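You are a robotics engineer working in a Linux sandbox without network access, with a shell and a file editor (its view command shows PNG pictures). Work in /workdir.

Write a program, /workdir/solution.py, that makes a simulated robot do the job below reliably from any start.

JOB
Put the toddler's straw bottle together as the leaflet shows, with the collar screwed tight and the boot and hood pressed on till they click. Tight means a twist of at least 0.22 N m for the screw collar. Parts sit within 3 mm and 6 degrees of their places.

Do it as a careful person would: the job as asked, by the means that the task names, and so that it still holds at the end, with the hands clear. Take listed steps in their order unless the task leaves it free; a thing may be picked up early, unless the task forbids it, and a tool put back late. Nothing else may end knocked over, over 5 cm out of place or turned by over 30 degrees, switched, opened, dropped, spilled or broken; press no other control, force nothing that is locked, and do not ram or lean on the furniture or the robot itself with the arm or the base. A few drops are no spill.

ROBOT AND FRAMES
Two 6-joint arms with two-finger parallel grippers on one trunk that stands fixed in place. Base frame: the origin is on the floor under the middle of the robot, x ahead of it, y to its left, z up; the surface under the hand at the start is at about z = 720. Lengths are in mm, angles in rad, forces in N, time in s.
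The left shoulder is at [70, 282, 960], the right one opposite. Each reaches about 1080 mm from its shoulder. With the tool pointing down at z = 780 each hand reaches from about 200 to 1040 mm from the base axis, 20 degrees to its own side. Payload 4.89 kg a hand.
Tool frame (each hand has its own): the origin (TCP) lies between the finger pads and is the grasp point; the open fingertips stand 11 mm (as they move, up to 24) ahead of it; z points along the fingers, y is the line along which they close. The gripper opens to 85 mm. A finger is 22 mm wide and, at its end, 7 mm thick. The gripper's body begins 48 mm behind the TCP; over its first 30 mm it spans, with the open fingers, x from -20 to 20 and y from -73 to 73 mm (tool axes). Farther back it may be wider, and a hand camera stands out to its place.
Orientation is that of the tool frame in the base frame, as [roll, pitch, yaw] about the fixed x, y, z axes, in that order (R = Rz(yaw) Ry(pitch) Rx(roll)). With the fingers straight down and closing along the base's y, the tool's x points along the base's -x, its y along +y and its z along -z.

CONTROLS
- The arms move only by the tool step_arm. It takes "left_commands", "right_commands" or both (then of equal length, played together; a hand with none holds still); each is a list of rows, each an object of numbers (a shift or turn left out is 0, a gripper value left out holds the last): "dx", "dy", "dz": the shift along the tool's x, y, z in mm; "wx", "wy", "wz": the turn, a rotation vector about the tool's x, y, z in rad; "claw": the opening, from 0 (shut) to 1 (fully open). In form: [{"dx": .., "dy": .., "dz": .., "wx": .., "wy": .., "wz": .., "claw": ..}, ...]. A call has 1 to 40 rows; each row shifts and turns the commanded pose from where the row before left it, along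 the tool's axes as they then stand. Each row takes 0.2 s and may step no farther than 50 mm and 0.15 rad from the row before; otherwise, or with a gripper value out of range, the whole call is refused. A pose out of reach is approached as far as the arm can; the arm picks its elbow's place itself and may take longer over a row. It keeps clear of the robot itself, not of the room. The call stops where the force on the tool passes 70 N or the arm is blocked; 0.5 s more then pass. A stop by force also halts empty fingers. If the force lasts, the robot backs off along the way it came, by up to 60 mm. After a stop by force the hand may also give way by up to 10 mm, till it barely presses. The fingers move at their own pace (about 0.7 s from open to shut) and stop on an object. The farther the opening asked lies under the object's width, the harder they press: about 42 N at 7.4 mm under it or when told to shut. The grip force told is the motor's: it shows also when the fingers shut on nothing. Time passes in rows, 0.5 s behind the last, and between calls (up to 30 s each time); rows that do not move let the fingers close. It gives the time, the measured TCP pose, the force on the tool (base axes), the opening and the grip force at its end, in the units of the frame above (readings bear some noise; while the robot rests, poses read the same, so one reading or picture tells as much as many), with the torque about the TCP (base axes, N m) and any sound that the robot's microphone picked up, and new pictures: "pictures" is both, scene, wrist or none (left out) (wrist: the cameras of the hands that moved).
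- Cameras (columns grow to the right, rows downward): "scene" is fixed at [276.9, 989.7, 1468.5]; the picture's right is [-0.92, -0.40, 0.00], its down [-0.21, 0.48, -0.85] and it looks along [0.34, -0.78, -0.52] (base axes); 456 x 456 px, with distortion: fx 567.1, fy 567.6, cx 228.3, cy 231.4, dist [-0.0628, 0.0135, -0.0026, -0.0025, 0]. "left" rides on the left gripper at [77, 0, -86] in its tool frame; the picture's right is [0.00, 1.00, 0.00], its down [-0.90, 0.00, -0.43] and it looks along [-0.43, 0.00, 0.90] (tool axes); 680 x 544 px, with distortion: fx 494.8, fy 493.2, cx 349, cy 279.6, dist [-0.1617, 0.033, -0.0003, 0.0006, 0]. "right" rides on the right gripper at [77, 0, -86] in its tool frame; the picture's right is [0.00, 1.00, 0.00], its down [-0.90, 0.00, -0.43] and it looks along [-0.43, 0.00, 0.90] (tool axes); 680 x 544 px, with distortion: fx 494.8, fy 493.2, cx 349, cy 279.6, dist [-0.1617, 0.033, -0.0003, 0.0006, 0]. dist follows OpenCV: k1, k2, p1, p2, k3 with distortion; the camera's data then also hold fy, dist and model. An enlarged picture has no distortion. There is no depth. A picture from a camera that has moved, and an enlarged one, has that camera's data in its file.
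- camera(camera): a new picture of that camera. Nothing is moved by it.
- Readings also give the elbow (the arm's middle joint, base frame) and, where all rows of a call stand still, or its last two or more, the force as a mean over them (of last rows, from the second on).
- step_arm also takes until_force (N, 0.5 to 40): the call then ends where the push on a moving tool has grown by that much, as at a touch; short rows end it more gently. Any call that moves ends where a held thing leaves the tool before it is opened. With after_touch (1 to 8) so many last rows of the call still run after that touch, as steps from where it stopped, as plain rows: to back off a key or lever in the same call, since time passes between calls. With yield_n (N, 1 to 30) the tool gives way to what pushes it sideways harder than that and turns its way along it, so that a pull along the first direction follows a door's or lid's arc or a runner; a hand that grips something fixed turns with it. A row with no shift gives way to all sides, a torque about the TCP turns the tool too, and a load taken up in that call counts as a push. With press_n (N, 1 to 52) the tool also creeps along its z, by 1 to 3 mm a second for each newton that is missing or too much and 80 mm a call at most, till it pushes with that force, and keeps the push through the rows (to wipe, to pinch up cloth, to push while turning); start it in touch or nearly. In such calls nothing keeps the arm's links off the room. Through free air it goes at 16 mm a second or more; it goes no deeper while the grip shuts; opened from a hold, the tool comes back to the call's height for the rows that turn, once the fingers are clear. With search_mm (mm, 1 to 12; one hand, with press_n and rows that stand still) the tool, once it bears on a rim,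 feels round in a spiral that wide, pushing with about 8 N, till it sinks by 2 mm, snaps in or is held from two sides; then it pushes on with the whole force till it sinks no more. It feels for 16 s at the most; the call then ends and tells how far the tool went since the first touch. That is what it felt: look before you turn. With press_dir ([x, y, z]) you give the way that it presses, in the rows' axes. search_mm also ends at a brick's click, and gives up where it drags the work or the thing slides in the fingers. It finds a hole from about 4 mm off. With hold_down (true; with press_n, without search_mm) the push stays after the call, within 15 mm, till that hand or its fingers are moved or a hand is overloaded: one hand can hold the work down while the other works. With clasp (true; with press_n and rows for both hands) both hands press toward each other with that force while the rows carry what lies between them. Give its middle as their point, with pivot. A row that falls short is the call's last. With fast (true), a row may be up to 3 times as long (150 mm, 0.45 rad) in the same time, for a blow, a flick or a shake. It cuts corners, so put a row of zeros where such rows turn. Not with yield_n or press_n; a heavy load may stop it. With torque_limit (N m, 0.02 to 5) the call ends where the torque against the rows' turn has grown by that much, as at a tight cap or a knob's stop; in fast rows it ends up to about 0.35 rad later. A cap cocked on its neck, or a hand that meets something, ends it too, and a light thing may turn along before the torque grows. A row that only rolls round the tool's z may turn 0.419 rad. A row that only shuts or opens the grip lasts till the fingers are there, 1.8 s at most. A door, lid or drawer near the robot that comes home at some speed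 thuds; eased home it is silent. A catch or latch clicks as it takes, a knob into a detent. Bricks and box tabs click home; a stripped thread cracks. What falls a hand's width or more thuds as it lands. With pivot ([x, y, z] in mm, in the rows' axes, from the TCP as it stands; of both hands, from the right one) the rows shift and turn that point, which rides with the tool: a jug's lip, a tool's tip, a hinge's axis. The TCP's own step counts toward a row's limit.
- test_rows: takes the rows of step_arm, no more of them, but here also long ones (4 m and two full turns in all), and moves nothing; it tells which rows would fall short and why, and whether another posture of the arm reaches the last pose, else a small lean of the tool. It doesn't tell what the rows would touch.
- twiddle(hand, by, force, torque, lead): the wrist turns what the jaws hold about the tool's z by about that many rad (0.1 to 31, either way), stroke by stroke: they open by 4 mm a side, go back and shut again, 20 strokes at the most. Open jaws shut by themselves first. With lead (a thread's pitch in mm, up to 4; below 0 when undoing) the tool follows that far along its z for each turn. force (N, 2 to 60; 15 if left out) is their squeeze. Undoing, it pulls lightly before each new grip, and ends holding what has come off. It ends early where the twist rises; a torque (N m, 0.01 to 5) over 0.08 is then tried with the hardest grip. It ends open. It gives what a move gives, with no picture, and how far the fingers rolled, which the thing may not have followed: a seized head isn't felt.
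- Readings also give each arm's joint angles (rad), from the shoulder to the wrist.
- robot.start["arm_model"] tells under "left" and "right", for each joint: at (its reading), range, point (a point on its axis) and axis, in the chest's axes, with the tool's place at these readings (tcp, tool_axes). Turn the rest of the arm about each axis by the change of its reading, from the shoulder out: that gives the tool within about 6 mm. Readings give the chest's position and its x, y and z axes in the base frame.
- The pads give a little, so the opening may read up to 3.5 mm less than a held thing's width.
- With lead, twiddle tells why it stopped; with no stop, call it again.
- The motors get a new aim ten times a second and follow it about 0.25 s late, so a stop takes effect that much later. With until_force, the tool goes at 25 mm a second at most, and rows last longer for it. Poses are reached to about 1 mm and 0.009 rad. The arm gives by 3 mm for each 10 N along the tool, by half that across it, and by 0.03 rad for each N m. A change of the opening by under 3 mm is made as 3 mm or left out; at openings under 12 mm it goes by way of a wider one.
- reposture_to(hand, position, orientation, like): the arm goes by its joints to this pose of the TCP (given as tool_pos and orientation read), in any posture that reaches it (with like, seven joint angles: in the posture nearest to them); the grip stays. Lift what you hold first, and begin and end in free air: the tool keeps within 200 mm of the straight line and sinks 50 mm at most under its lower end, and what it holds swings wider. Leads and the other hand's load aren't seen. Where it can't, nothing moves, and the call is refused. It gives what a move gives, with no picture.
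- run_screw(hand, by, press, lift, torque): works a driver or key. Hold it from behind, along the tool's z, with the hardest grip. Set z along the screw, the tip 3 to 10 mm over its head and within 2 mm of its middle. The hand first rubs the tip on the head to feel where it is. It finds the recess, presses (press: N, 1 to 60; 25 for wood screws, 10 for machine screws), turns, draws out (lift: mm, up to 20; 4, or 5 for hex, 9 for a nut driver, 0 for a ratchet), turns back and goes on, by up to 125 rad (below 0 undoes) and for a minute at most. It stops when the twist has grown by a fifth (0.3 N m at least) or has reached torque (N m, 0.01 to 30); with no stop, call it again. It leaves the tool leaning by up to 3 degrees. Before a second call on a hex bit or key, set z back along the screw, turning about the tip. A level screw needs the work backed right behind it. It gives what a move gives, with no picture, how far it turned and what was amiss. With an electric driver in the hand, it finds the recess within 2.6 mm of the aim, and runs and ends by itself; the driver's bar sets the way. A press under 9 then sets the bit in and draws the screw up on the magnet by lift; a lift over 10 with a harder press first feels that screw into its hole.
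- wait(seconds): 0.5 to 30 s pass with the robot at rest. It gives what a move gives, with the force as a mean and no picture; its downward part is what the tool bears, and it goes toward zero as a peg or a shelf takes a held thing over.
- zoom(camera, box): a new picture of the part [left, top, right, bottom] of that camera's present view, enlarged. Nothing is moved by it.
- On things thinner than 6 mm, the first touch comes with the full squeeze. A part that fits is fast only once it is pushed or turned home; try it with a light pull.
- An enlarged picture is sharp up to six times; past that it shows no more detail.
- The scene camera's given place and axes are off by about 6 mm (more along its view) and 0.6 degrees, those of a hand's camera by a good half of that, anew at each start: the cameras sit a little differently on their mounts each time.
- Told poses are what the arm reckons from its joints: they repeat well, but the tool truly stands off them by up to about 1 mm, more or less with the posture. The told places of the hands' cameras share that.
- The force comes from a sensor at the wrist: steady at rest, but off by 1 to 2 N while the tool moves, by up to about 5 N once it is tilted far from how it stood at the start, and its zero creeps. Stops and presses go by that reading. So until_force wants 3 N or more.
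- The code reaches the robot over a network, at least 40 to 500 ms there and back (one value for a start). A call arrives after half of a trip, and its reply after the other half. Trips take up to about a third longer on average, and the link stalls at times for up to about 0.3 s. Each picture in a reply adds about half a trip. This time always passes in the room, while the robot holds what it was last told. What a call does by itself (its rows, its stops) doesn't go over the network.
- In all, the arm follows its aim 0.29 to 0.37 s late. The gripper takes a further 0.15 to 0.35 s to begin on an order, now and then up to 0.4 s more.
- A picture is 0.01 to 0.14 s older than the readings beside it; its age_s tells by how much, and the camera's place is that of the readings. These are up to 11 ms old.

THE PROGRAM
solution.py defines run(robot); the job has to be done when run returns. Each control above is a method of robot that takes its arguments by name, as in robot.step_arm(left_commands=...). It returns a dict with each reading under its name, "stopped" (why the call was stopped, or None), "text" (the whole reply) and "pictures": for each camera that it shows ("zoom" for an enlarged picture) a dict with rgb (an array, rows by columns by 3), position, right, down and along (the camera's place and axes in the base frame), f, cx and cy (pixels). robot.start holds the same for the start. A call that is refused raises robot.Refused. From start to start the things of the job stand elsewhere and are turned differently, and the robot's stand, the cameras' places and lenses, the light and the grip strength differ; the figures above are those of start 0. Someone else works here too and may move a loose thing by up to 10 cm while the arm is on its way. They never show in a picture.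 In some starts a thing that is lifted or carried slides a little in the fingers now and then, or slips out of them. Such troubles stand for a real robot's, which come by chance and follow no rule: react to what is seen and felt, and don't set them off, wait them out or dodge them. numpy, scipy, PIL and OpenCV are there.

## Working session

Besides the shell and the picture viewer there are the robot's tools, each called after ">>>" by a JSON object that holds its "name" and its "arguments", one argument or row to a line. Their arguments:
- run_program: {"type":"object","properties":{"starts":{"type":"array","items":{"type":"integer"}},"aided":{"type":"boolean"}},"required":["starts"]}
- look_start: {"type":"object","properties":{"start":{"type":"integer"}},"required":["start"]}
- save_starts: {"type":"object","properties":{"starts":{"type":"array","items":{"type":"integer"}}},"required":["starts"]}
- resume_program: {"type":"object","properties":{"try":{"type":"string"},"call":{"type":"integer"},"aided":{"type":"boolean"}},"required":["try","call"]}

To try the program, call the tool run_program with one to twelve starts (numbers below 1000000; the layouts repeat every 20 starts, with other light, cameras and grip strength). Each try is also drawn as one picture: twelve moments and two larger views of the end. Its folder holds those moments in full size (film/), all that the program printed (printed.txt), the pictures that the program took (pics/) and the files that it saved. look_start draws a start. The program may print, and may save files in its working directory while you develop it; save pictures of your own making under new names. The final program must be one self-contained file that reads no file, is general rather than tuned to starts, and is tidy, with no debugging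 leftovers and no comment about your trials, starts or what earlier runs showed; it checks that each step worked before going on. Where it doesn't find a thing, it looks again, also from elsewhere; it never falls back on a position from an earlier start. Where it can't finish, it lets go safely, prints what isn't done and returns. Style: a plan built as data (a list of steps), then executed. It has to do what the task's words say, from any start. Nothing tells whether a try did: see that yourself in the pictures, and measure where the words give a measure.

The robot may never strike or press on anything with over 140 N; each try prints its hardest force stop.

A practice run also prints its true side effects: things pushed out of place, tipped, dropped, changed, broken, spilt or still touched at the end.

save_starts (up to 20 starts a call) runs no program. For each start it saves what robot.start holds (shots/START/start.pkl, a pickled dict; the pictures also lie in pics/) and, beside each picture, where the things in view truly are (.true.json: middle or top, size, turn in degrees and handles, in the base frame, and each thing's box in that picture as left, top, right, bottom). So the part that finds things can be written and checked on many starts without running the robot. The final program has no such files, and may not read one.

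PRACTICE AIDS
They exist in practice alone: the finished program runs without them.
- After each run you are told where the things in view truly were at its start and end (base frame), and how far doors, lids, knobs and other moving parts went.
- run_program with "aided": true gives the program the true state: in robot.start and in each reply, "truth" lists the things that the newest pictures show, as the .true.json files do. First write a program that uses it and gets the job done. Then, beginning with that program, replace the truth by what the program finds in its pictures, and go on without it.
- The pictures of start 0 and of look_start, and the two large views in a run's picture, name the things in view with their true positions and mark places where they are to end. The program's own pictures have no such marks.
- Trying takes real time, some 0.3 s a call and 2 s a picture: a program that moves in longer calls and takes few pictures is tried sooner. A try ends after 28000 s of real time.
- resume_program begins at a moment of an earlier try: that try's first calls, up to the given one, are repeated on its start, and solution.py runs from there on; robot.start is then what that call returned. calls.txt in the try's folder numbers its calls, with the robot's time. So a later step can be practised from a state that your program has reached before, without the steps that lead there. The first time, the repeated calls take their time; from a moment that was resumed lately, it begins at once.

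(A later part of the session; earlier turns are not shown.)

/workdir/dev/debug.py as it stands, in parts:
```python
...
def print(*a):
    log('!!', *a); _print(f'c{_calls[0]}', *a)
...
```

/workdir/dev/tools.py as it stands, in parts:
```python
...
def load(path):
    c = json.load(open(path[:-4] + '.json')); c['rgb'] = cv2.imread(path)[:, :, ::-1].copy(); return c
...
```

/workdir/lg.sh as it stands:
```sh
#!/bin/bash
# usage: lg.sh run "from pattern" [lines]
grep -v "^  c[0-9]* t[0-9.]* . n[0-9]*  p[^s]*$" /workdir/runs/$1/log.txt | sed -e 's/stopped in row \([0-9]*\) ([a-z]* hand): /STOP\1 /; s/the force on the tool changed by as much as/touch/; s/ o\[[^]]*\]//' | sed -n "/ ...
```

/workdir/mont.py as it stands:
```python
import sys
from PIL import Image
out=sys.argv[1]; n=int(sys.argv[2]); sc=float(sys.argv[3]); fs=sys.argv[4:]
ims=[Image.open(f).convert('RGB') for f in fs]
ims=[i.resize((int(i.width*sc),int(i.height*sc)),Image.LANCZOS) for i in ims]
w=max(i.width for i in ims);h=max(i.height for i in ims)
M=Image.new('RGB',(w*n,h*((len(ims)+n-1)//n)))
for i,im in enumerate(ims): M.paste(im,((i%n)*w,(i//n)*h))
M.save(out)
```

>>> {"name": "run_program", "arguments": {
  "starts": [40,41,42,43,44,45,48,50,57,58,59,49]
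}}

```text
start 40: the program ran to its end; ended at 533 s after 333 calls; force stops 0; side effects: none; picture: runs/027_start40/film.png
truly, at the start (base frame, mm): bottle boot middle [654.0, 79.0, 733.0], turned 163.0 degrees; handle ring middle [830.0, 258.0, 760.0], turned -85.0 degrees; neck ring middle [708.0, 212.0, 734.0], turned 5.0 degrees; straw disc middle [660.0, -79.0, 736.0], turned -4.0 degrees; valve straw middle [814.0, -179.0, 795.0], turned -4.0 degrees; drinking spout middle [654.0, -169.0, 745.0], turned -4.0 degrees; toddler bottle middle [700.0, 307.0, 789.0], turned -85.0 degrees; screw collar middle [740.0, -84.0, 740.0], turned -4.0 degrees; spout hood middle [821.0, -95.0, 745.0], turned -4.0 degrees; lid parts tray middle [737.0, -129.0, 742.0], turned -94.0 degrees; straw bottle tray middle [764.0, 262.0, 756.0], turned -85.0 degrees; straw bottle leaflet middle [1010.0, 50.0, 853.0], turned -90.0 degrees
truly, at the end (base frame, mm): bottle boot middle [656.0, 81.0, 733.0], turned 162.0 degrees; handle ring middle [657.0, 81.0, 803.0], turned -81.0 degrees; neck ring middle [657.0, 81.0, 837.0], turned 0.0 degrees; straw disc middle [657.0, 81.0, 856.0], turned -7.0 degrees; drinking spout middle [657.0, 81.0, 879.0], turned -6.0 degrees; toddler bottle middle [656.0, 81.0, 790.0], turned -83.0 degrees; screw collar middle [656.0, 81.0, 863.0], turned -4.0 degrees; spout hood middle [821.0, -95.0, 745.0], turned -4.0 degrees
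c75 Trouble with the step 'stand the bottle in the boot': the bottle slipped out of the fingers.
c279 Trouble with the step 'put the collar on': the collar does not sit right.
c325 Stopped: the spout is nowhere to be seen. Not done: put the collar on; hold the bottle; screw the collar tight; let the bottle go; put the hood on; press the hood on till it clicks; check the finished bottle.

start 41: the program ran to its end; ended at 101 s after 75 calls; force stops 0; side effects: none; picture: runs/027_start41/film.png
truly, at the start (base frame, mm): bottle boot middle [679.0, 22.0, 733.0], turned -142.0 degrees; handle ring middle [829.0, 206.0, 760.0], turned -85.0 degrees; neck ring middle [708.0, 161.0, 734.0], turned 5.0 degrees; straw disc middle [668.0, -155.0, 736.0], turned 3.0 degrees; valve straw middle [833.0, -237.0, 795.0], turned 3.0 degrees; drinking spout middle [673.0, -244.0, 745.0], turned 3.0 degrees; toddler bottle middle [700.0, 256.0, 789.0], turned -85.0 degrees; screw collar middle [748.0, -151.0, 740.0], turned 3.0 degrees; spout hood middle [830.0, -152.0, 745.0], turned 3.0 degrees; lid parts tray middle [750.0, -196.0, 742.0], turned -87.0 degrees; straw bottle tray middle [764.0, 211.0, 756.0], turned -85.0 degrees
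truly, at the end (base frame, mm): bottle boot middle [679.0, 22.0, 733.0], turned -142.0 degrees; handle ring middle [829.0, 206.0, 760.0], turned -85.0 degrees; neck ring middle [708.0, 161.0, 734.0], turned 5.0 degrees; straw disc middle [668.0, -155.0, 736.0], turned 3.0 degrees; valve straw middle [833.0, -237.0, 795.0], turned 3.0 degrees; drinking spout middle [673.0, -244.0, 745.0], turned 3.0 degrees; toddler bottle middle [700.0, 256.0, 789.0], turned -85.0 degrees; screw collar middle [748.0, -151.0, 740.0], turned 3.0 degrees; spout hood middle [830.0, -152.0, 745.0], turned 3.0 degrees
c72 Stopped: the boot is nowhere to be seen. Not done: gauge the left camera; find the body's parts; stand the bottle in the boot; press the boot on till it clicks; set the bottle right for both hands; put the handles on; put the neck ring on; put the disc in; put the straw in; put the spout on; put the collar on; hold the bottle; screw the collar tight; let the bottle go; put the hood on; press the hood on till it clicks; check the finished bottle.

start 42: the program ran to its end; ended at 631 s after 409 calls; force stops 0; side effects: none; picture: runs/027_start42/film.png
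truly, at the start (base frame, mm): bottle boot middle [658.0, 25.0, 733.0], turned -5.0 degrees; handle ring middle [805.0, 219.0, 760.0], turned -83.0 degrees; neck ring middle [685.0, 169.0, 734.0], turned 7.0 degrees; straw disc middle [655.0, -166.0, 736.0], turned -1.0 degrees; valve straw middle [814.0, -258.0, 795.0], turned -1.0 degrees; drinking spout middle [654.0, -256.0, 745.0], turned -1.0 degrees; toddler bottle middle [673.0, 263.0, 789.0], turned -83.0 degrees; screw collar middle [735.0, -167.0, 740.0], turned -1.0 degrees; spout hood middle [817.0, -173.0, 745.0], turned -1.0 degrees; lid parts tray middle [734.0, -212.0, 742.0], turned -91.0 degrees; straw bottle tray middle [739.0, 221.0, 756.0], turned -83.0 degrees; straw bottle leaflet middle [998.0, -59.0, 853.0], turned -89.0 degrees
truly, at the end (base frame, mm): bottle boot middle [658.0, 25.0, 733.0], turned -6.0 degrees; handle ring middle [657.0, 25.0, 803.0], turned -81.0 degrees; neck ring middle [658.0, 25.0, 837.0], turned 2.0 degrees; toddler bottle middle [658.0, 25.0, 790.0], turned -81.0 degrees; screw collar middle [658.0, 25.0, 855.0], turned -12.0 degrees; spout hood middle [658.0, 25.0, 886.0], turned 0.0 degrees
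c60 Trouble with the step 'gauge the left camera': the pictures of the boot do not agree.
c406 The bottle is put together.

start 43: the program ran to its end; ended at 644 s after 395 calls; force stops 0; side effects: none; picture: runs/027_start43/film.png
truly, at the start (base frame, mm): bottle boot middle [696.0, 2.0, 733.0], turned -52.0 degrees; handle ring middle [820.0, 204.0, 760.0], turned -84.0 degrees; neck ring middle [700.0, 155.0, 734.0], turned 6.0 degrees; straw disc middle [656.0, -121.0, 736.0], turned -15.0 degrees; valve straw middle [786.0, -251.0, 795.0], turned -15.0 degrees; drinking spout middle [632.0, -208.0, 745.0], turned -15.0 degrees; toddler bottle middle [689.0, 249.0, 789.0], turned -84.0 degrees; screw collar middle [733.0, -143.0, 740.0], turned -15.0 degrees; spout hood middle [811.0, -169.0, 745.0], turned -15.0 degrees; straw bottle tray middle [755.0, 206.0, 756.0], turned -84.0 degrees; lid parts tray middle [721.0, -186.0, 742.0], turned -105.0 degrees
truly, at the end (base frame, mm): bottle boot middle [697.0, 3.0, 733.0], turned -50.0 degrees; handle ring middle [697.0, 3.0, 803.0], turned -103.0 degrees; neck ring middle [697.0, 4.0, 837.0], turned -18.0 degrees; straw disc middle [696.0, 4.0, 855.0], turned -1.0 degrees; drinking spout middle [696.0, 4.0, 879.0], turned -16.0 degrees; toddler bottle middle [697.0, 3.0, 790.0], turned -81.0 degrees; screw collar middle [697.0, 3.0, 855.0], turned -23.0 degrees; spout hood middle [697.0, 3.0, 886.0], turned -15.0 degrees
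c392 The bottle is put together.

start 44: the program ran to its end; ended at 276 s after 219 calls; force stops 0; side effects: none; picture: runs/027_start44/film.png
truly, at the start (base frame, mm): bottle boot middle [613.0, 139.0, 733.0], turned -169.0 degrees; handle ring middle [765.0, 297.0, 760.0], turned -92.0 degrees; neck ring middle [639.0, 266.0, 734.0], turned -2.0 degrees; straw disc middle [615.0, -68.0, 736.0], turned 0.0 degrees; valve straw middle [775.0, -159.0, 795.0], turned 0.0 degrees; drinking spout middle [615.0, -158.0, 745.0], turned 0.0 degrees; toddler bottle middle [642.0, 361.0, 789.0], turned -92.0 degrees; screw collar middle [695.0, -68.0, 740.0], turned 0.0 degrees; spout hood middle [777.0, -74.0, 745.0], turned 0.0 degrees; straw bottle tray middle [700.0, 309.0, 756.0], turned -92.0 degrees; lid parts tray middle [695.0, -113.0, 742.0], turned -90.0 degrees
truly, at the end (base frame, mm): bottle boot middle [613.0, 138.0, 733.0], turned -169.0 degrees; handle ring middle [613.0, 139.0, 803.0], turned -93.0 degrees; neck ring middle [613.0, 139.0, 850.0], turned -2.0 degrees; straw disc middle [615.0, -68.0, 736.0], turned 0.0 degrees; valve straw middle [775.0, -159.0, 795.0], turned 0.0 degrees; drinking spout middle [615.0, -158.0, 745.0], turned 0.0 degrees; toddler bottle middle [613.0, 138.0, 790.0], turned -92.0 degrees; screw collar middle [695.0, -68.0, 740.0], turned 0.0 degrees; spout hood middle [777.0, -74.0, 745.0], turned 0.0 degrees; straw bottle tray middle [700.0, 309.0, 756.0], turned -92.0 degrees
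c173 Trouble with the step 'put the neck ring on': the ring does not sit right.
c216 Stopped: the ring is nowhere to be seen. Not done: put the neck ring on; put the disc in; put the straw in; put the spout on; put the collar on; hold the bottle; screw the collar tight; let the bottle go; put the hood on; press the hood on till it clicks; check the finished bottle.

start 45: the program ran to its end; ended at 643 s after 394 calls; force stops 0; side effects: none; picture: runs/027_start45/film.png
truly, at the start (base frame, mm): bottle boot middle [694.0, 55.0, 733.0], turned 82.0 degrees; handle ring middle [868.0, 248.0, 760.0], turned -94.0 degrees; neck ring middle [741.0, 221.0, 734.0], turned -4.0 degrees; straw disc middle [717.0, -99.0, 736.0], turned -3.0 degrees; valve straw middle [873.0, -196.0, 795.0], turned -3.0 degrees; drinking spout middle [713.0, -189.0, 745.0], turned -3.0 degrees; toddler bottle middle [748.0, 316.0, 789.0], turned -94.0 degrees; screw collar middle [797.0, -103.0, 740.0], turned -3.0 degrees; spout hood middle [879.0, -111.0, 745.0], turned -3.0 degrees; lid parts tray middle [795.0, -148.0, 742.0], turned -93.0 degrees; straw bottle tray middle [804.0, 262.0, 756.0], turned -94.0 degrees
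truly, at the end (base frame, mm): bottle boot middle [695.0, 55.0, 733.0], turned 82.0 degrees; handle ring middle [695.0, 55.0, 803.0], turned -97.0 degrees; neck ring middle [695.0, 55.0, 837.0], turned 1.0 degrees; straw disc middle [695.0, 55.0, 856.0], turned -2.0 degrees; toddler bottle middle [695.0, 55.0, 790.0], turned -96.0 degrees; screw collar middle [695.0, 55.0, 855.0], turned -9.0 degrees; spout hood middle [695.0, 55.0, 887.0], turned -7.0 degrees
c75 Trouble with the step 'stand the bottle in the boot': the bottle slipped out of the fingers.
c391 The bottle is put together.

start 48: the program ran to its end; ended at 651 s after 404 calls; force stops 0; side effects: none; picture: runs/027_start48/film.png
truly, at the start (base frame, mm): bottle boot middle [740.0, -37.0, 733.0], turned 74.0 degrees; handle ring middle [800.0, 179.0, 760.0], turned -85.0 degrees; neck ring middle [679.0, 134.0, 734.0], turned 5.0 degrees; straw disc middle [644.0, -153.0, 736.0], turned 0.0 degrees; valve straw middle [803.0, -245.0, 795.0], turned 0.0 degrees; drinking spout middle [644.0, -243.0, 745.0], turned 0.0 degrees; toddler bottle middle [671.0, 228.0, 789.0], turned -85.0 degrees; screw collar middle [724.0, -154.0, 740.0], turned 0.0 degrees; spout hood middle [806.0, -160.0, 745.0], turned 0.0 degrees; straw bottle tray middle [735.0, 183.0, 756.0], turned -85.0 degrees; lid parts tray middle [724.0, -199.0, 742.0], turned -90.0 degrees
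truly, at the end (base frame, mm): bottle boot middle [740.0, -36.0, 733.0], turned 74.0 degrees; handle ring middle [740.0, -37.0, 803.0], turned -86.0 degrees; neck ring middle [742.0, -36.0, 849.0], turned -7.0 degrees; straw disc middle [644.0, -153.0, 736.0], turned 0.0 degrees; valve straw middle [803.0, -245.0, 795.0], turned 0.0 degrees; drinking spout middle [644.0, -243.0, 745.0], turned 0.0 degrees; toddler bottle middle [740.0, -36.0, 790.0], turned -85.0 degrees; screw collar middle [724.0, -154.0, 740.0], turned 0.0 degrees; spout hood middle [806.0, -160.0, 745.0], turned 0.0 degrees
c172 Trouble with the step 'put the neck ring on': the ring does not sit right.
c260 Trouble with the step 'put the neck ring on': the ring cannot be measured.
c364 Trouble with the step 'put the neck ring on': the ring cannot be measured.
c401 Stopped: the ring is nowhere to be seen. Not done: put the neck ring on; put the disc in; put the straw in; put the spout on; put the collar on; hold the bottle; screw the collar tight; let the bottle go; put the hood on; press the hood on till it clicks; check the finished bottle.

start 50: the program ran to its end; ended at 593 s after 389 calls; force stops 0; side effects: none; picture: runs/027_start50/film.png
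truly, at the start (base frame, mm): bottle boot middle [687.0, 3.0, 733.0], turned 69.0 degrees; handle ring middle [801.0, 189.0, 760.0], turned -86.0 degrees; neck ring middle [679.0, 146.0, 734.0], turned 4.0 degrees; straw disc middle [647.0, -142.0, 736.0], turned 1.0 degrees; valve straw middle [809.0, -229.0, 795.0], turned 1.0 degrees; drinking spout middle [649.0, -232.0, 745.0], turned 1.0 degrees; toddler bottle middle [673.0, 241.0, 789.0], turned -86.0 degrees; screw collar middle [727.0, -140.0, 740.0], turned 1.0 degrees; spout hood middle [809.0, -144.0, 745.0], turned 1.0 degrees; straw bottle tray middle [736.0, 195.0, 756.0], turned -86.0 degrees; lid parts tray middle [728.0, -185.0, 742.0], turned -89.0 degrees
truly, at the end (base frame, mm): bottle boot middle [687.0, 3.0, 733.0], turned 65.0 degrees; handle ring middle [687.0, 3.0, 803.0], turned -83.0 degrees; neck ring middle [687.0, 3.0, 837.0], turned 3.0 degrees; straw disc middle [688.0, 3.0, 855.0], turned -18.0 degrees; toddler bottle middle [687.0, 3.0, 790.0], turned -90.0 degrees; screw collar middle [687.0, 3.0, 855.0], turned -2.0 degrees; spout hood middle [687.0, 3.0, 886.0], turned 1.0 degrees
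c386 The bottle is put together.

start 57: the program ran to its end; ended at 746 s after 423 calls; force stops 0; side effects: none; picture: runs/027_start57/film.png
truly, at the start (base frame, mm): bottle boot middle [727.0, 10.0, 733.0], turned 11.0 degrees; handle ring middle [835.0, 195.0, 760.0], turned -89.0 degrees; neck ring middle [710.0, 158.0, 734.0], turned 1.0 degrees; straw disc middle [654.0, -120.0, 736.0], turned -9.0 degrees; valve straw middle [798.0, -235.0, 795.0], turned -9.0 degrees; drinking spout middle [640.0, -209.0, 745.0], turned -9.0 degrees; toddler bottle middle [709.0, 253.0, 789.0], turned -89.0 degrees; screw collar middle [733.0, -133.0, 740.0], turned -9.0 degrees; spout hood middle [814.0, -151.0, 745.0], turned -9.0 degrees; straw bottle tray middle [770.0, 204.0, 756.0], turned -89.0 degrees; lid parts tray middle [726.0, -177.0, 742.0], turned -99.0 degrees
truly, at the end (base frame, mm): bottle boot middle [728.0, 9.0, 733.0], turned 10.0 degrees; handle ring middle [728.0, 9.0, 803.0], turned -91.0 degrees; neck ring middle [729.0, 9.0, 837.0], turned 1.0 degrees; straw disc middle [729.0, 9.0, 856.0], turned -12.0 degrees; toddler bottle middle [728.0, 9.0, 790.0], turned -89.0 degrees; screw collar middle [728.0, 9.0, 855.0], turned -22.0 degrees; spout hood middle [728.0, 9.0, 887.0], turned -9.0 degrees
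c102 Trouble with the step 'stand the bottle in the boot': the bottle slipped out of the fingers.
c420 The bottle is put together.

start 58: the program ran to its end; ended at 314 s after 207 calls; force stops 0; side effects: none; picture: runs/027_start58/film.png
truly, at the start (base frame, mm): bottle boot middle [649.0, 68.0, 733.0], turned -148.0 degrees; handle ring middle [813.0, 237.0, 760.0], turned -88.0 degrees; neck ring middle [689.0, 197.0, 734.0], turned 2.0 degrees; straw disc middle [654.0, -94.0, 736.0], turned 0.0 degrees; valve straw middle [815.0, -182.0, 795.0], turned 0.0 degrees; drinking spout middle [655.0, -184.0, 745.0], turned 0.0 degrees; toddler bottle middle [686.0, 292.0, 789.0], turned -88.0 degrees; screw collar middle [734.0, -93.0, 740.0], turned 0.0 degrees; spout hood middle [816.0, -97.0, 745.0], turned 0.0 degrees; lid parts tray middle [735.0, -138.0, 742.0], turned -90.0 degrees; straw bottle tray middle [748.0, 245.0, 756.0], turned -88.0 degrees
truly, at the end (base frame, mm): bottle boot middle [649.0, 68.0, 733.0], turned -148.0 degrees; handle ring middle [649.0, 68.0, 803.0], turned -90.0 degrees; neck ring middle [650.0, 68.0, 849.0], turned 2.0 degrees; straw disc middle [654.0, -94.0, 736.0], turned 0.0 degrees; valve straw middle [815.0, -182.0, 795.0], turned 0.0 degrees; drinking spout middle [655.0, -184.0, 745.0], turned 0.0 degrees; toddler bottle middle [649.0, 68.0, 790.0], turned -88.0 degrees; screw collar middle [734.0, -93.0, 740.0], turned 0.0 degrees; spout hood middle [816.0, -97.0, 745.0], turned 0.0 degrees
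c167 Trouble with the step 'put the neck ring on': the ring does not sit right.
c204 Stopped: the ring is nowhere to be seen. Not done: put the neck ring on; put the disc in; put the straw in; put the spout on; put the collar on; hold the bottle; screw the collar tight; let the bottle go; put the hood on; press the hood on till it clicks; check the finished bottle.

start 59: the program ran to its end; ended at 292 s after 208 calls; force stops 0; side effects: none; picture: runs/027_start59/film.png
truly, at the start (base frame, mm): bottle boot middle [607.0, 87.0, 733.0], turned 34.0 degrees; handle ring middle [770.0, 279.0, 760.0], turned -83.0 degrees; neck ring middle [651.0, 228.0, 734.0], turned 7.0 degrees; straw disc middle [612.0, -63.0, 736.0], turned 3.0 degrees; valve straw middle [777.0, -145.0, 795.0], turned 3.0 degrees; drinking spout middle [617.0, -153.0, 745.0], turned 3.0 degrees; toddler bottle middle [638.0, 323.0, 789.0], turned -83.0 degrees; screw collar middle [692.0, -59.0, 740.0], turned 3.0 degrees; spout hood middle [774.0, -60.0, 745.0], turned 3.0 degrees; lid parts tray middle [694.0, -104.0, 742.0], turned -87.0 degrees; straw bottle tray middle [704.0, 281.0, 756.0], turned -83.0 degrees
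truly, at the end (base frame, mm): bottle boot middle [607.0, 87.0, 733.0], turned 34.0 degrees; handle ring middle [608.0, 87.0, 803.0], turned -80.0 degrees; neck ring middle [608.0, 87.0, 849.0], turned 4.0 degrees; straw disc middle [612.0, -63.0, 736.0], turned 3.0 degrees; valve straw middle [777.0, -145.0, 795.0], turned 3.0 degrees; drinking spout middle [617.0, -153.0, 745.0], turned 3.0 degrees; toddler bottle middle [607.0, 87.0, 790.0], turned -82.0 degrees; screw collar middle [692.0, -59.0, 740.0], turned 3.0 degrees; spout hood middle [774.0, -60.0, 745.0], turned 3.0 degrees
c166 Trouble with the step 'put the neck ring on': the ring does not sit right.
c205 Stopped: the ring is nowhere to be seen. Not done: put the neck ring on; put the disc in; put the straw in; put the spout on; put the collar on; hold the bottle; screw the collar tight; let the bottle go; put the hood on; press the hood on till it clicks; check the finished bottle.

start 49: the program ran to its end; ended at 648 s after 423 calls; force stops 0; side effects: none; picture: runs/027_start49/film.png
truly, at the start (base frame, mm): bottle boot middle [743.0, 102.0, 733.0], turned 152.0 degrees; handle ring middle [846.0, 318.0, 760.0], turned -85.0 degrees; neck ring middle [725.0, 272.0, 734.0], turned 5.0 degrees; straw disc middle [707.0, -35.0, 736.0], turned -2.0 degrees; valve straw middle [864.0, -130.0, 795.0], turned -2.0 degrees; drinking spout middle [704.0, -125.0, 745.0], turned -2.0 degrees; toddler bottle middle [717.0, 367.0, 789.0], turned -85.0 degrees; screw collar middle [787.0, -37.0, 740.0], turned -2.0 degrees; spout hood middle [869.0, -45.0, 745.0], turned -2.0 degrees; lid parts tray middle [785.0, -82.0, 742.0], turned -92.0 degrees; straw bottle tray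 middle [781.0, 322.0, 756.0], turned -85.0 degrees
truly, at the end (base frame, mm): bottle boot middle [715.0, 93.0, 733.0], turned 138.0 degrees; handle ring middle [714.0, 94.0, 803.0], turned -101.0 degrees; neck ring middle [714.0, 94.0, 837.0], turned 4.0 degrees; straw disc middle [714.0, 94.0, 856.0], turned 1.0 degrees; drinking spout middle [715.0, 93.0, 879.0], turned -5.0 degrees; toddler bottle middle [715.0, 93.0, 790.0], turned -95.0 degrees; screw collar middle [715.0, 93.0, 855.0], turned -8.0 degrees; spout hood middle [715.0, 93.0, 887.0], turned -1.0 degrees
c197 Trouble with the step 'put the disc in': the fingers did not shut on the disc.
c420 The bottle is put together.
```

```bash
cd /workdir && for s in 44 58; do ./lg.sh 027_start$s "== put the neck" 16 | tail -9; done; ./lg.sh 027_start40 "== put the collar" 22; ./lg.sh 027_start41 "== gauge the left" 12; ./lg.sh 027_start42 "== gauge the left" 8;  ./lg.sh 027_start40 "== stand" 12
```

```text
  #30 c157 held ring [612.35 138.63 865.44] ax [-3.88 -0.69] in tool [  0.29 -22.11  21.92] [-6.27 43.74] foot 1.00 sup 1.00 fill 0.99
  #31 c158 meas bottle [612.24 138.16 720.61] dtop [-0.14 -0.2   0.02] ax [ 0.43 -0.25] sup 0.97 fill 0.49
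  c159 t195.4 l n2 {'until_force': 4} p[633.7, 138.6, 881.3] F[-0.2, 0.1, 0.5] Mz0.02 w6.5  
  c160 t196.7 l n4 {'until_force': 3.5} p[633.6, 138.6, 879.0] F[0.0, 0.6, 1.2] Mz0.0 w6.5 STOP4 touch w 
  #32 c167 insp ring [613.85 134.59 723.69] dtop [ 1.1 -2.8  3.1] ax [-2.61  7.86] sup 0.70 fill 0.96
  #33 c167 insp ring [612.13 136.06 721.61] dtop [ 0.58 -1.4   1.02] ax [7.08 6.81] sup 0.75 fill 0.99
  #34 c167 insp ring [606.03 140.25 718.67] dtop [ 0.44 -0.64 -2.12] ax [ 52.23 -19.66] sup 0.78 fill 0.82
  c169 t207.9 l n3 {'until_force': 8} p[612.5, 137.6, 891.0] F[0.0, -0.1, -0.1] Mz0.01 w44.9  
  c170 t210.9 l n16 {'until_force': 8} p[612.7, 137.8, 875.1] F[-0.6, 0.3, 1.2] Mz0.01 w45.1 STOP12 touch  
  #31 c157 held ring [648.62  68.16 866.1 ] ax [-3.17 -0.36] in tool [  0.5  -22.57  23.67] [-3.36  9.94] foot 1.00 sup 1.00 fill 0.99
  #32 c158 meas bottle [649.14  67.94 720.23] dtop [0.13 0.01 0.04] ax [-0.55 -0.19] sup 0.94 fill 0.58
  c159 t235.5 l n3 {'until_force': 4} p[671.8, 67.4, 880.9] F[-0.1, 0.9, 0.1] Mz0.01 w6.5  
  c160 t237.1 l n4 {'until_force': 3.5} p[671.9, 67.2, 879.6] F[0.0, 1.0, 1.1] Mz0.01 w6.5 STOP4 touch w 
  #33 c167 insp ring [648.9   74.07 721.31] dtop [0.25 2.13 1.05] ax [  2.38 -33.89] sup 0.60 fill 0.29
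!! Trouble with the step 'put the neck ring on': the ring does not sit right.
  #34 c171 insp ring [647.97  75.07 719.39] dtop [ 0.2   1.67 -0.93] ax [  9.74 -46.17] sup 0.53 fill 0.29
  #35 c176 meas ring [676.61 202.83 732.11] dtop [-12.63   5.84  -0.34] ax [ 0.19 -1.87] sup 0.14 fill 0.00
  #36 c184 meas ring [665.64 123.55 720.31] dtop [4.25 0.98 0.31] ax [-9.21  2.82] sup 0.56 fill 0.28
== put the collar on (call 253)
  #59 c257 meas collar [739.34 -84.13 724.17] dtop [ 0.32 -0.62  0.58] ax [ 0.06 -0.84] sup 0.88 fill 1.00
  c260 t362.1 r n7 {'until_force': 5} p[738.2, -83.7, 752.7] F[0.0, 0.6, -0.2] Mz0.02 w64.5  
  #60 c266 held collar [678.38  80.99 951.31] ax [-2.87 -0.21] in tool [-1.26 -0.23 28.3 ] [8.41 4.82] foot 0.71 sup 0.89 fill 1.00
  #61 c267 meas spout [652.1   80.05 721.19] dtop [-0.6   0.65  0.53] ax [1.53 0.22] sup 0.96 fill 0.98
  c269 t374.5 r n4 {'until_force': 4} p[651.9, 81.2, 940.1] F[0.2, 0.5, 0.2] Mz0.01 w51.9  
  #62 c270 held collar [652.99  81.17 911.88] ax [-0.86 -1.45] in tool [-1.27 -0.22 28.23] [9.04 3.4 ] foot 0.71 sup 0.91 fill 0.99
  #63 c271 meas spout [652.56  80.06 721.19] dtop [ 0.19 -0.04 -0.  ] ax [-0.02 -0.01] sup 0.97 fill 0.92
  c272 t376.5 r n3 {'until_force': 4} p[652.0, 79.7, 931.4] F[0.3, 1.0, 0.6] Mz0.02 w51.9  
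  c273 t379.7 r n15 {'until_force': 3.5} p[650.3, 80.2, 888.3] F[0.5, 1.0, -0.4] Mz0.01 w51.9 STOP13 touch 
  c274 t382.9 r n12 {'press_n': 8} p[650.6, 80.7, 876.5] F[0.7, 1.1, -0.9] Mz0.02 w51.9  
  #64 c279 insp collar [655.25  80.93 720.43] dtop [ 3.04  0.6  -0.76] ax [ 1.01 -1.5 ] sup 0.94 fill 0.98
  #65 c279 insp collar [657.8   79.78 717.31] dtop [ 0.74  0.73 -3.94] ax [-28.38   6.34] sup 0.77 fill 0.92
!! Trouble with the step 'put the collar on': the collar does not sit right.
  #66 c283 insp collar [655.24  80.99 720.35] dtop [ 3.05  0.64 -0.84] ax [ 1.11 -1.64] sup 0.94 fill 0.98
  #67 c283 insp collar [658.28  79.39 717.15] dtop [ 0.76  0.82 -4.12] ax [-31.19   9.19] sup 0.73 fill 0.93
  #68 c286 meas collar [655.31  80.97 847.59] dtop [-0.08  0.18  0.24] ax [ 1.12 -1.71] sup 0.88 fill 0.96
  c291 t402.8 r n7 {'until_force': 5} p[655.4, 80.4, 875.6] F[0.1, 0.7, 0.2] Mz0.0 w63.9  
  #69 c297 held collar [675.01  91.47 950.26] ax [ 2.32 -3.68] in tool [-0.21 -0.06 28.03] [ 1.7 -3.3] foot 0.71 sup 0.78 fill 0.94
  #70 c298 meas spout [659.22  83.83 721.09] dtop [ 6.85  3.76 -0.09] ax [-0.01  0.17] sup 0.51 fill 0.00
  #71 c309 meas boot+bottle+handles+ [880.06 -36.04 721.07] dtop [ 2.03 -0.49  1.04] ax [ -4.15 -13.97] sup 0.34 fill 0.42
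  #72 c310 meas boot+bottle+handles+ [875.9  -37.54 725.37] dtop [-0.47  0.3   1.38] ax [-0.42 -1.73] sup 0.41 fill 0.45
== gauge the left camera (call 35)
  #6 c39 meas boot [678.02  23.45 721.66] dtop [0.15 0.88 1.69] ax [-1.73 -0.72] sup 0.51 fill 0.93
  #7 c40 meas boot [677.91  23.26 723.67] dtop [ 0.28  0.79 -0.3 ] ax [-1.53 -0.68] sup 0.49 fill 0.93
  #8 c43 meas boot [677.29  26.56 719.93] dtop [ 1.1  -1.53 -0.08] ax [16.68 17.  ] sup 0.55 fill 0.93
  #9 c44 meas boot [677.31  28.25 722.49] dtop [ 0.89 -2.12 -1.51] ax [10.64  0.47] sup 0.54 fill 0.93
  #10 c47 meas boot [680.94  20.77 722.32] dtop [-0.25 -0.19  2.35] ax [ -1.83 -15.61] sup 0.51 fill 0.93
  #11 c48 meas boot [680.88  20.59 722.95] dtop [ 1.56  4.08 -1.06] ax [ -1.65 -14.11] sup 0.51 fill 0.92
  #12 c51 meas boot [678.25  22.96 721.45] dtop [-0.14  0.13  1.48] ax [-2.21 -6.45] sup 0.49 fill 0.93
  #13 c52 meas boot [678.12  22.93 723.6 ] dtop [ 0.03 -0.27 -0.37] ax [-3.04 -7.73] sup 0.50 fill 0.93
  #14 c55 meas boot [678.95  23.85 719.86] dtop [ 0.69  0.17 -0.12] ax [10.06  7.3 ] sup 0.45 fill 0.95
  #15 c56 meas boot [679.56  23.67 723.99] dtop [ 1.03 -0.21 -0.  ] ax [-3.77  1.74] sup 0.49 fill 0.93
  #16 c67 meas boot [671.7   22.1  719.68] dtop [ 2.72  2.1  -0.33] ax [ 12.39 -34.46] sup 0.67 fill 0.96
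== gauge the left camera (call 35)
  #6 c39 meas boot [658.02  20.96 723.52] dtop [-0.01 -0.23  3.48] ax [3.91 1.19] sup 1.00 fill 1.00
  mount [ 2.77 -3.52  3.04] [-2.85  1.07 -3.27] [ 0.35 -0.31 -0.88] [656.12  25.09 720.56] 2.5927408523997872
!! Trouble with the step 'gauge the left camera': the pictures of the boot do not agree.
  #7 c65 meas boot [658.21  21.25 723.37] dtop [0.26 0.38 3.32] ax [3.72 0.83] sup 1.00 fill 1.00
  mount [ 1.62 -2.33  2.66] [ 1.51  5.28 -8.63] [ 0.31 -0.32 -1.02] [656.02  25.09 720.8 ] 2.0087836424358745
== find the body's parts (call 86)
  #8 c90 meas bottle [670.14 263.02 725.52] dtop [ 0.84 -0.54  1.49] ax [ 3.48 -0.38] sup 0.99 fill 0.94
== stand the bottle in the boot (call 66)
  #10 c69 meas bottle [699.95 306.71 724.37] dtop [ 0.16 -0.26  0.27] ax [ 1.1  -1.54] sup 0.96 fill 0.85
  c72 t87.0 l n7 {'until_force': 5} p[700.4, 307.4, 852.7] F[-0.5, 0.2, 0.6] Mz-0.01 w53.1  
  c75 t91.4 l n4  p[700.1, 307.3, 903.8] F[-0.2, 0.0, -0.2] Mz0.0 w31.2 STOP4 the held thing left the tool; the commanded p 
!! Trouble with the step 'stand the bottle in the boot': the bottle slipped out of the fingers.
  #11 c79 meas bottle [698.76 308.06 724.3 ] dtop [-1.17  1.35 -0.07] ax [ 1.26 -1.54] sup 0.96 fill 0.85
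  c82 t101.2 l n7 {'until_force': 5} p[699.3, 307.2, 852.1] F[0.0, -0.3, 0.7] Mz0.0 w53.7  
  #12 c89 held bottle [679.66  78.31 797.04] ax [-1.34 -2.43] in tool [  0.71   0.8  127.55] [-2.67 -9.78] foot 1.00 sup 0.93 fill 0.76
  #13 c90 meas boot [653.58  79.22 720.32] dtop [-0.07  0.09  0.03] ax [ 1.55 -0.29] sup 1.00 fill 0.99
  c92 t117.3 l n5 {'until_force': 4} p[654.9, 79.1, 883.9] F[-0.5, -0.2, 0.2] Mz0.01 w40.5  
  #14 c93 held bottle [655.05  78.77 756.67] ax [-3.96 -0.53] in tool [  0.76   0.79 127.55] [-3.02 -9.46] foot 1.00 sup 0.91 fill 0.78
  #15 c94 meas boot [653.64  79.14 720.35] dtop [ 0.02 -0.08  0.03] ax [ 0.25 -0.09] sup 1.00 fill 1.00
```

```bash
cd /workdir && python mont.py /tmp/m.png 3 0.7 runs/027_start41/dbg_006* runs/027_start41/dbg_008* runs/027_start44/dbg_032* runs/027_start58/dbg_033* runs/027_start40/dbg_069* runs/027_start40/dbg_070*;  ./lg.sh 027_start44 "== put the neck" 30 | tail -14;  ./lg.sh 027_start45 "== stand" 5; ./lg.sh 027_start57 "== stand" 5; grep -h mount runs/027*/log.txt runs/026*/log.txt
```

```text
  c170 t210.9 l n16 {'until_force': 8} p[612.7, 137.8, 875.1] F[-0.6, 0.3, 1.2] Mz0.01 w45.1 STOP12 touch  
  #35 c173 insp ring [610.23 134.82 721.57] dtop [ 0.62 -2.53  0.95] ax [23.79  8.16] sup 0.62 fill 0.96
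!! Trouble with the step 'put the neck ring on': the ring does not sit right.
  #36 c177 insp ring [611.71 134.44 721.35] dtop [ 0.22 -2.49  0.75] ax [ 8.03 11.75] sup 0.62 fill 0.96
  c179 t221.1 l n3 {'until_force': 8} p[612.7, 138.3, 890.8] F[0.2, -0.1, -0.3] Mz0.0 w44.9  
  c180 t224.1 l n16 {'until_force': 8} p[612.9, 138.3, 874.9] F[-1.0, 0.2, 0.6] Mz0.01 w45.1 STOP12 touch  
  #37 c183 insp ring [611.1  135.18 721.5 ] dtop [ 0.49 -2.71  0.9 ] ax [15.34  3.66] sup 0.62 fill 0.96
  #38 c183 insp ring [611.93 136.81 719.66] dtop [ 0.32  0.14 -0.94] ax [ 6.32 12.57] sup 0.72 fill 0.87
  #39 c188 meas ring [616.07 138.7  846.87] dtop [3.21 0.37 0.22] ax [-26.04  32.66] sup 0.57 fill 0.60
  #40 c192 meas ring [641.77 139.39 719.83] dtop [ 1.06  0.31 -0.13] ax [-29.67  -1.86] sup 0.54 fill 0.00
  #41 c207 meas ring [602.7   63.27 732.09] dtop [ 4.77 -1.23  0.09] ax [-4.44 -1.19] sup 0.62 fill 0.15
  #42 c208 meas ring [601.5   54.97 720.32] dtop [ 5.12 -1.16  0.32] ax [-4.64 -7.16] sup 0.57 fill 0.14
!! Stopped: the ring is nowhere to be seen. Not done: put the neck ring on; put the disc in; put the straw in; put the spout on; put the collar on; hold the bottle; screw the collar tight; l
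cpu 17.904847664
== stand the bottle in the boot (call 66)
  #10 c69 meas bottle [747.01 315.97 723.5 ] dtop [-0.08 -0.51  0.02] ax [ 0.98 -0.85] sup 0.94 fill 0.92
  c72 t96.2 l n7 {'until_force': 5} p[747.4, 316.1, 851.6] F[1.1, 0.3, 0.9] Mz0.02 w53.2  
  c75 t100.8 l n4  p[747.1, 316.1, 902.2] F[-0.1, 0.4, -0.8] Mz-0.01 w31.2 STOP4 the held thing left the tool; the commanded p 
!! Trouble with the step 'stand the bottle in the boot': the bottle slipped out of the fingers.
== stand the bottle in the boot (call 93)
  #19 c96 meas bottle [709.   252.65 724.55] dtop [ 0.33 -0.31  0.26] ax [ 0.01 -0.41] sup 0.97 fill 0.41
  c99 t148.1 l n7 {'until_force': 5} p[709.0, 251.9, 852.9] F[0.4, -0.2, 0.2] Mz0.01 w53.3  
  c102 t153.6 l n4  p[708.8, 252.0, 903.1] F[0.4, -0.4, 0.1] Mz-0.02 w31.2 STOP4 the held thing left the tool; the commanded p 
!! Trouble with the step 'stand the bottle in the boot': the bottle slipped out of the fingers.
  mount [-1.02  1.22 -1.16] [-0.31  1.66 -1.68] [-0.95 -0.54  0.25] [653.47  79.6  720.27] 0.5614426196472938
  mount [-2.97 -1.13 -4.99] [4.16 4.48 1.24] [ 0.79 -0.05 -0.88] [653.69  79.12 720.29] 1.1374635604965218
  mount [0.88 1.74 0.87] [-3.12 -7.4   0.64] [-1.08  1.16  0.06] [678.62  21.81 719.9 ] 0.7341246386576672
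  mount [ 1.1  -1.46 -4.05] [-9.94 -0.69 -1.88] [-1.27  0.17 -0.02] [657.11  25.36 719.97] 1.634554030357523
  mount [ 2.77 -3.52  3.04] [-2.85  1.07 -3.27] [ 0.35 -0.31 -0.88] [656.12  25.09 720.56] 2.5927408523997872
  mount [ 1.62 -2.33  2.66] [ 1.51  5.28 -8.63] [ 0.31 -0.32 -1.02] [656.02  25.09 720.8 ] 2.0087836424358745
  c351 t539.0 r n24 {'press_n': 5, 'torque_limit': 0.1} p[657.4, 24.8, 868.0] o[ 3.14  0.   -2.14] F[1.2, 0.4, -0.1] Mz-0.18 w51.6 stopped in row 6 (right hand): the torque grew by the amount asked; the com 
  mount [ 0.17  1.66 -2.99] [0.55 0.02 2.84] [1.63 0.25 0.27] [696.65   2.58 720.39] 1.053591897358956
  mount [ 1.56 -0.44  4.36] [16.28  0.03 -2.92] [-0.48  0.38 -0.81] [696.15   2.12 720.06] 1.1830550190649107
  c335 t544.8 r n24 {'press_n': 5, 'torque_limit': 0.1} p[697.4, 4.3, 868.6] o[-3.14  0.   -2.06] F[-0.1, -0.7, 1.3] Mz-0.14 w51.9 stopped in row 4 (right hand): the torque grew by the amount asked; the com 
  mount [-0.5   1.51  4.63] [ 3.23  0.02 -1.41] [ 1.16 -1.28  0.42] [612.9  138.71 720.69] 0.9451778498623424
  mount [-1.86 -0.19  5.27] [ 4.84  2.08 -1.33] [ 0.28  0.93 -1.06] [611.83 138.37 720.26] 0.9528537230030133
  mount [ 2.44 -0.05 -1.51] [ 3.41 -0.44  5.13] [-1.03 -0.43  0.12] [693.66  55.91 719.89] 0.843423658588674
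  mount [ 1.19 -1.59 -1.14] [ 3.05  3.66 -0.61] [ 0.52 -0.35 -0.83] [693.79  54.63 719.64] 0.8731807912104436
  c336 t546.3 r n24 {'press_n': 5, 'torque_limit': 0.1} p[694.5, 55.3, 867.7] o[-3.14  0.   -2.11] F[0.3, -0.3, -0.2] Mz-0.12 w51.6 stopped in row 6 (right hand): the torque grew by the amount asked; the com 
  mount [0.12 0.51 2.  ] [ 0.78  7.61 -2.58] [1.01 0.62 0.14] [739.56 -37.18 719.63] 1.0758719576515652
  mount [-3.64  2.49  5.81] [ 4.47 -1.38 -0.07] [-0.64 -0.46 -0.96] [739.94 -36.76 720.24] 1.1648422418842734
  mount [-0.63 -3.35 -5.77] [-3.01  4.6  -1.07] [-1.03 -1.44  0.1 ] [743.47 102.72 721.46] 1.3736965092501838
  mount [ 0.69 -0.69  2.95] [-6.79  0.26  2.66] [ 0.81  0.1  -1.06] [743.12 101.94 720.2 ] 1.052687398721634
  c364 t553.7 r n24 {'press_n': 5, 'torque_limit': 0.1} p[715.9, 93.6, 871.0] o[ 3.14  0.   -2.1 ] F[-1.6, -0.2, 1.5] Mz-0.14 w51.6 stopped in row 6 (right hand): the torque grew by the amount asked; the com 
  mount [-1.34  0.17 -3.85] [-8.15 -2.43  2.3 ] [0.93 0.97 0.03] [686.3    3.63 719.85] 1.0768509642976039
  mount [ 0.58 -3.52 -2.31] [-4.86 -5.86  6.29] [-0.51 -0.06 -0.89] [687.06   3.33 721.05] 1.4145054352787085
  c329 t498.4 r n24 {'press_n': 5, 'torque_limit': 0.1} p[685.7, 2.9, 869.3] o[-3.14  0.01 -2.1 ] F[1.5, 0.7, 0.2] Mz-0.11 w51.9 stopped in row 6 (right hand): the torque grew by the amount asked; the com 
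  mount [-3.09 -3.37 -8.23] [-4.39 -0.44  7.31] [-1.37 -0.54  0.18] [726.5   10.54 719.24] 1.6554387941611464
  mount [-0.19 -0.61  1.81] [-7.5  -2.26 -0.23] [ 0.87 -0.1  -1.34] [726.85   9.69 720.7 ] 0.9768175599338039
  c363 t635.9 r n24 {'press_n': 5, 'torque_limit': 0.1} p[727.7, 9.4, 868.2] o[ 3.14  0.   -2.1 ] F[-0.5, -0.2, 0.7] Mz-0.13 w52.1 stopped in row 6 (right hand): the torque grew by the amount asked; the com 
  mount [ 0.87 -0.99  3.02] [-2.1  -0.47 -1.36] [ 0.64 -1.4   0.43] [648.96  67.86 719.95] 0.9674847281796605
  mount [-3.85 -3.99  3.38] [-4.12  0.32 -2.97] [ 0.23  0.53 -0.83] [648.88  67.83 720.  ] 1.1219927256295033
  mount [-0.09  3.93  1.91] [ 0.56 -3.3   0.48] [-1.67 -0.04  0.05] [607.02  87.28 720.73] 0.8772072739362369
  mount [ 1.65  5.08 -1.32] [  2.6  -11.62   3.46] [ 0.74 -0.33 -1.08] [607.8   87.35 721.67] 1.2005492529902893
  mount [-1.24 -4.3  -4.48] [-3.69 -2.66 -0.57] [ 1.45 -0.75  0.23] [596.78  79.12 720.59] 1.0309747397612374
  mount [ 1.74 -1.14  4.59] [ 0.5  -7.42  0.43] [-0.2   0.79 -0.98] [596.87  79.01 719.51] 1.0788530575117201
  c325 t520.7 r n24 {'press_n': 5, 'torque_limit': 0.1} p[598.7, 79.2, 869.5] o[ 3.14  0.   -2.07] F[0.4, 1.1, 0.6] Mz-0.1 w51.7 stopped in row 4 (right hand): the torque grew by the amount asked; the com 
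  mount [ 2.24 -1.18 -1.94] [-0.42  0.63 -1.01] [-1.49  0.68  0.05] [742.25  33.46 719.79] 0.9826908452173105
  mount [1.01 1.38 0.88] [ 1.06 -4.85  2.38] [ 0.54 -0.47 -1.1 ] [743.02  32.75 719.29] 0.647412894216512
  c326 t477.2 r n24 {'press_n': 5, 'torque_limit': 0.1} p[743.4, 35.4, 867.4] o[ 3.14  0.   -2.12] F[-0.4, 0.2, 0.9] Mz-0.15 w51.5 stopped in row 6 (right hand): the torque grew by the amount asked; the com 
  mount [-1.62  0.77 -4.1 ] [ 2.82 -6.41  4.4 ] [-0.36  1.48  0.26] [730.42 125.58 720.74] 1.2900567362183262
  mount [-0.23  0.56 -4.92] [-1.6   5.63 -1.51] [-0.   -0.55 -1.01] [730.69 126.44 721.24] 1.3470993708352168
  c344 t512.7 r n24 {'press_n': 5, 'torque_limit': 0.1} p[706.7, 100.4, 869.8] o[-3.14  0.   -2.12] F[1.3, 0.1, 0.1] Mz-0.12 w51.7 stopped in row 6 (right hand): the torque grew by the amount asked; the com 
```

View /tmp/m.png

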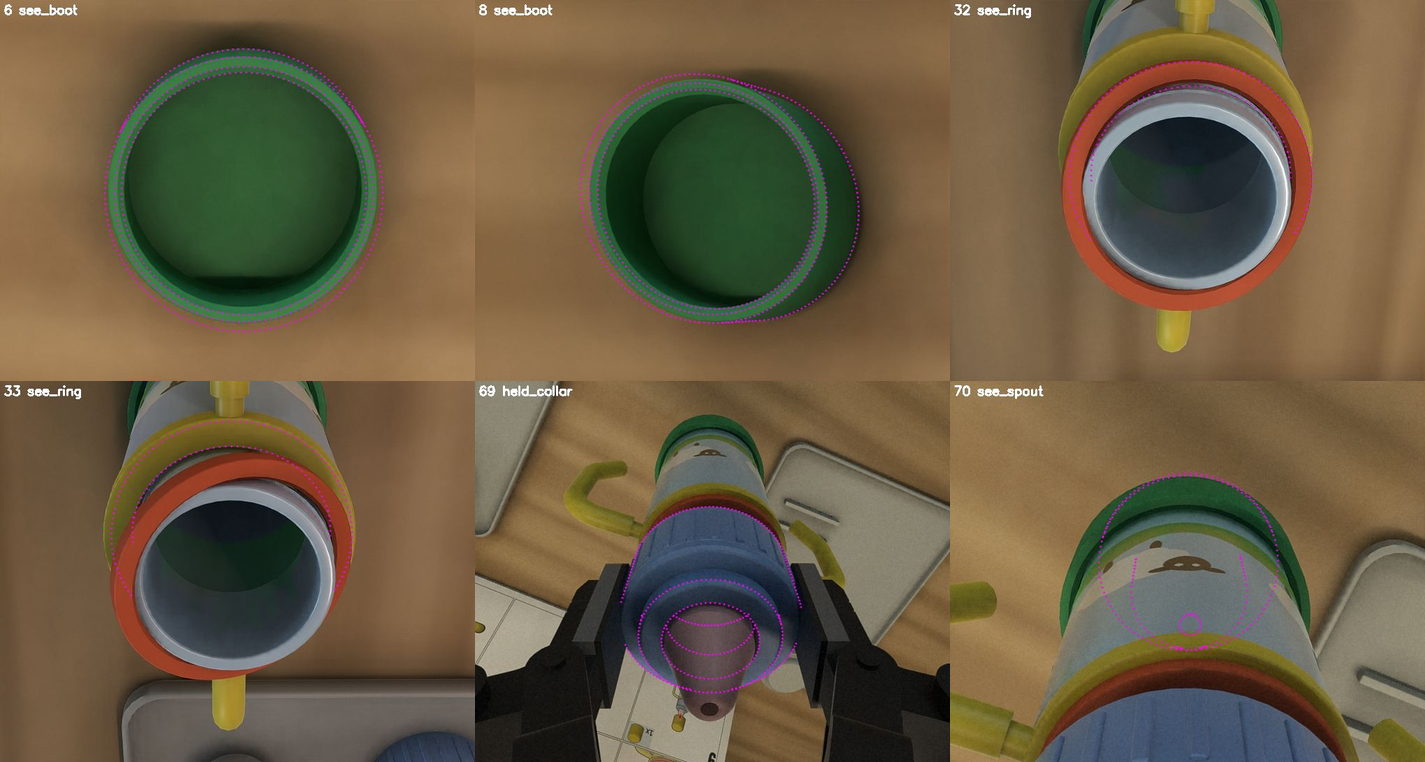

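```bash
cd /workdir && grep bearing runs/027_start43/log.txt; ./lg.sh 027_start43 "== hold" 40 | cut -c1-150; python - <<'E'
import json
print({json.load(open(f'/workdir/shots/{s}/pics/000_scene.true.json'))['things'][0]['foot_top_z'][0] for s in range(40)})
E
```

```text
  print bearing 7.0311198104474615
  handles bearing -83.49993517648204
  handles bearing 77.74222501436887
== hold the bottle (call 279)
  #67 c283 meas collar [695.97   2.89 721.14] dtop [ 0.09 -0.13  0.06] ax [ 3.6  -0.23] sup 0.91 fill 1.00
  handles bearing 77.74222501436887
  c288 t437.9 l n5 {'until_force': 5} p[620.8, 19.7, 806.7] F[-0.7, -1.1, 1.1] Mz0.18 w62.9  
  #69 c289 meas boot+bottle [695.27   2.59 720.16] dtop [-1.03 -0.44 -0.92] ax [ 1.06 -0.41] sup 0.76 fill 0.86
  c290 t442.1 l n7 {'until_force': 4} p[688.1, 5.1, 806.4] F[-1.1, -1.4, 0.6] Mz0.23 w62.9  
== screw the collar tight (call 291)
  #70 c295 meas collar [696.62   3.35 721.21] dtop [1.12 1.33 1.04] ax [-0.9   3.36] sup 0.96 fill 1.00
  c299 t460.6 r n24 {'press_n': 5, 'torque_limit': 0.1} p[696.8, 3.8, 875.8] F[0.5, 2.1, 4.0] Mz0.06 w50.8  
  #71 c304 meas collar [696.93   3.32 719.25] dtop [ 0.39 -0.05 -0.04] ax [-0.34  3.22] sup 0.95 fill 0.99
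  c308 t482.0 r n24 {'press_n': 5, 'torque_limit': 0.1} p[696.8, 3.8, 873.2] F[1.0, 0.8, 3.5] Mz0.03 w51.9  
  #72 c313 meas collar [697.15   3.44 717.38] dtop [-0.    0.11  0.03] ax [-1.69  3.08] sup 0.94 fill 0.98
  c317 t506.0 r n24 {'press_n': 5, 'torque_limit': 0.1} p[696.8, 3.6, 870.6] F[-0.7, -1.4, 6.0] Mz0.03 w51.6  
  #73 c322 meas collar [697.11   3.29 715.52] dtop [-0.03 -0.13  0.05] ax [-1.64  3.15] sup 0.93 fill 0.97
  c326 t527.9 r n24 {'press_n': 5, 'torque_limit': 0.1} p[697.4, 3.5, 868.6] F[-1.9, -4.0, 3.5] Mz0.01 w51.3  
  #74 c331 meas collar [697.01   3.5  713.25] dtop [ 0.13 -0.   -0.36] ax [-0.11  1.8 ] sup 0.91 fill 0.97
  c335 t544.8 r n24 {'press_n': 5, 'torque_limit': 0.1} p[697.4, 4.3, 868.6] F[-0.1, -0.7, 1.3] Mz-0.14 w51.9 STOP4 the torque grew by the amount aske
== let the bottle go (call 348)
== put the hood on (call 353)
  #75 c359 meas hood [ 811.09 -168.76  724.93] dtop [-0.2   0.02  1.31] ax [-2.86  0.97] sup 1.00 fill 0.91
  c362 t591.4 r n8 {'until_force': 5} p[811.2, -169.4, 758.7] F[0.1, -0.9, 0.3] Mz0.01 w59.7  
  #76 c368 held hood [723.48   3.92 949.49] ax [0.14 0.  ] in tool [-0.33  0.01 34.14] [2.42 0.52] foot 0.82 sup 0.99 fill 0.88
  #77 c369 meas collar [696.45   3.72 720.58] dtop [1.31 1.2  0.42] ax [1.45 0.28] sup 0.88 fill 1.00
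  c371 t604.8 r n4 {'until_force': 4} p[695.9, 3.8, 945.1] F[0.1, -1.1, 0.3] Mz0.02 w45.2  
  #78 c372 held hood [696.23   3.49 911.22] ax [ 6.94 -1.09] in tool [-0.3   0.02 34.15] [-4.97 -0.9 ] foot 0.97 sup 1.00 fill 0.92
  #79 c373 meas collar [696.9    3.52 720.61] dtop [ 0.23 -0.24  0.03] ax [0.26 0.07] sup 0.92 fill 0.96
  c374 t607.2 r n3 {'until_force': 4} p[696.3, 3.8, 936.5] F[0.1, -1.3, 0.1] Mz0.0 w45.2  
  c375 t612.2 r n21 {'until_force': 3.5} p[696.8, 4.2, 901.0] F[-0.1, -1.2, 0.8] Mz0.01 w45.2 STOP21 touch 
  #80 c380 insp hood [697.03   4.02 720.85] dtop [0.24 0.26 0.28] ax [-0.39  0.04] sup 1.00 fill 0.92
  #81 c380 insp hood [682.2   -1.56 716.46] dtop [ 0.97  0.68 -4.82] ax [79.36 30.81] sup 0.93 fill 0.86
== press the hood on till it clicks (call 380)
  #82 c383 meas hood [696.95   4.04 720.81] dtop [0.29 0.24 0.23] ax [ 0.28 -0.14] sup 1.00 fill 0.92
  c386 t626.8 r n8 {'until_force': 4} p[697.0, 3.7, 933.4] F[0.2, -1.1, 1.3] Mz0.0 w0.0 STOP8 touch  
  c387 t629.2 r n8 {'press_n': 15} p[697.4, 3.9, 933.1] F[-0.8, -2.3, 15.2] Mz0.01 w0.0  
  c388 t631.7 r n8 {'press_n': 25} p[697.3, 3.5, 931.8] F[-2.8, -3.4, 25.2] Mz0.0 w0.0  snap
== check the finished bottle (call 389)
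  #83 c392 meas hood [697.48   4.05 720.11] dtop [ 0.54  0.3  -0.47] ax [-1.17  0.13] sup 1.00 fill 0.91
!! The bottle is put together.
cpu 22.349691075
{720.0}
```

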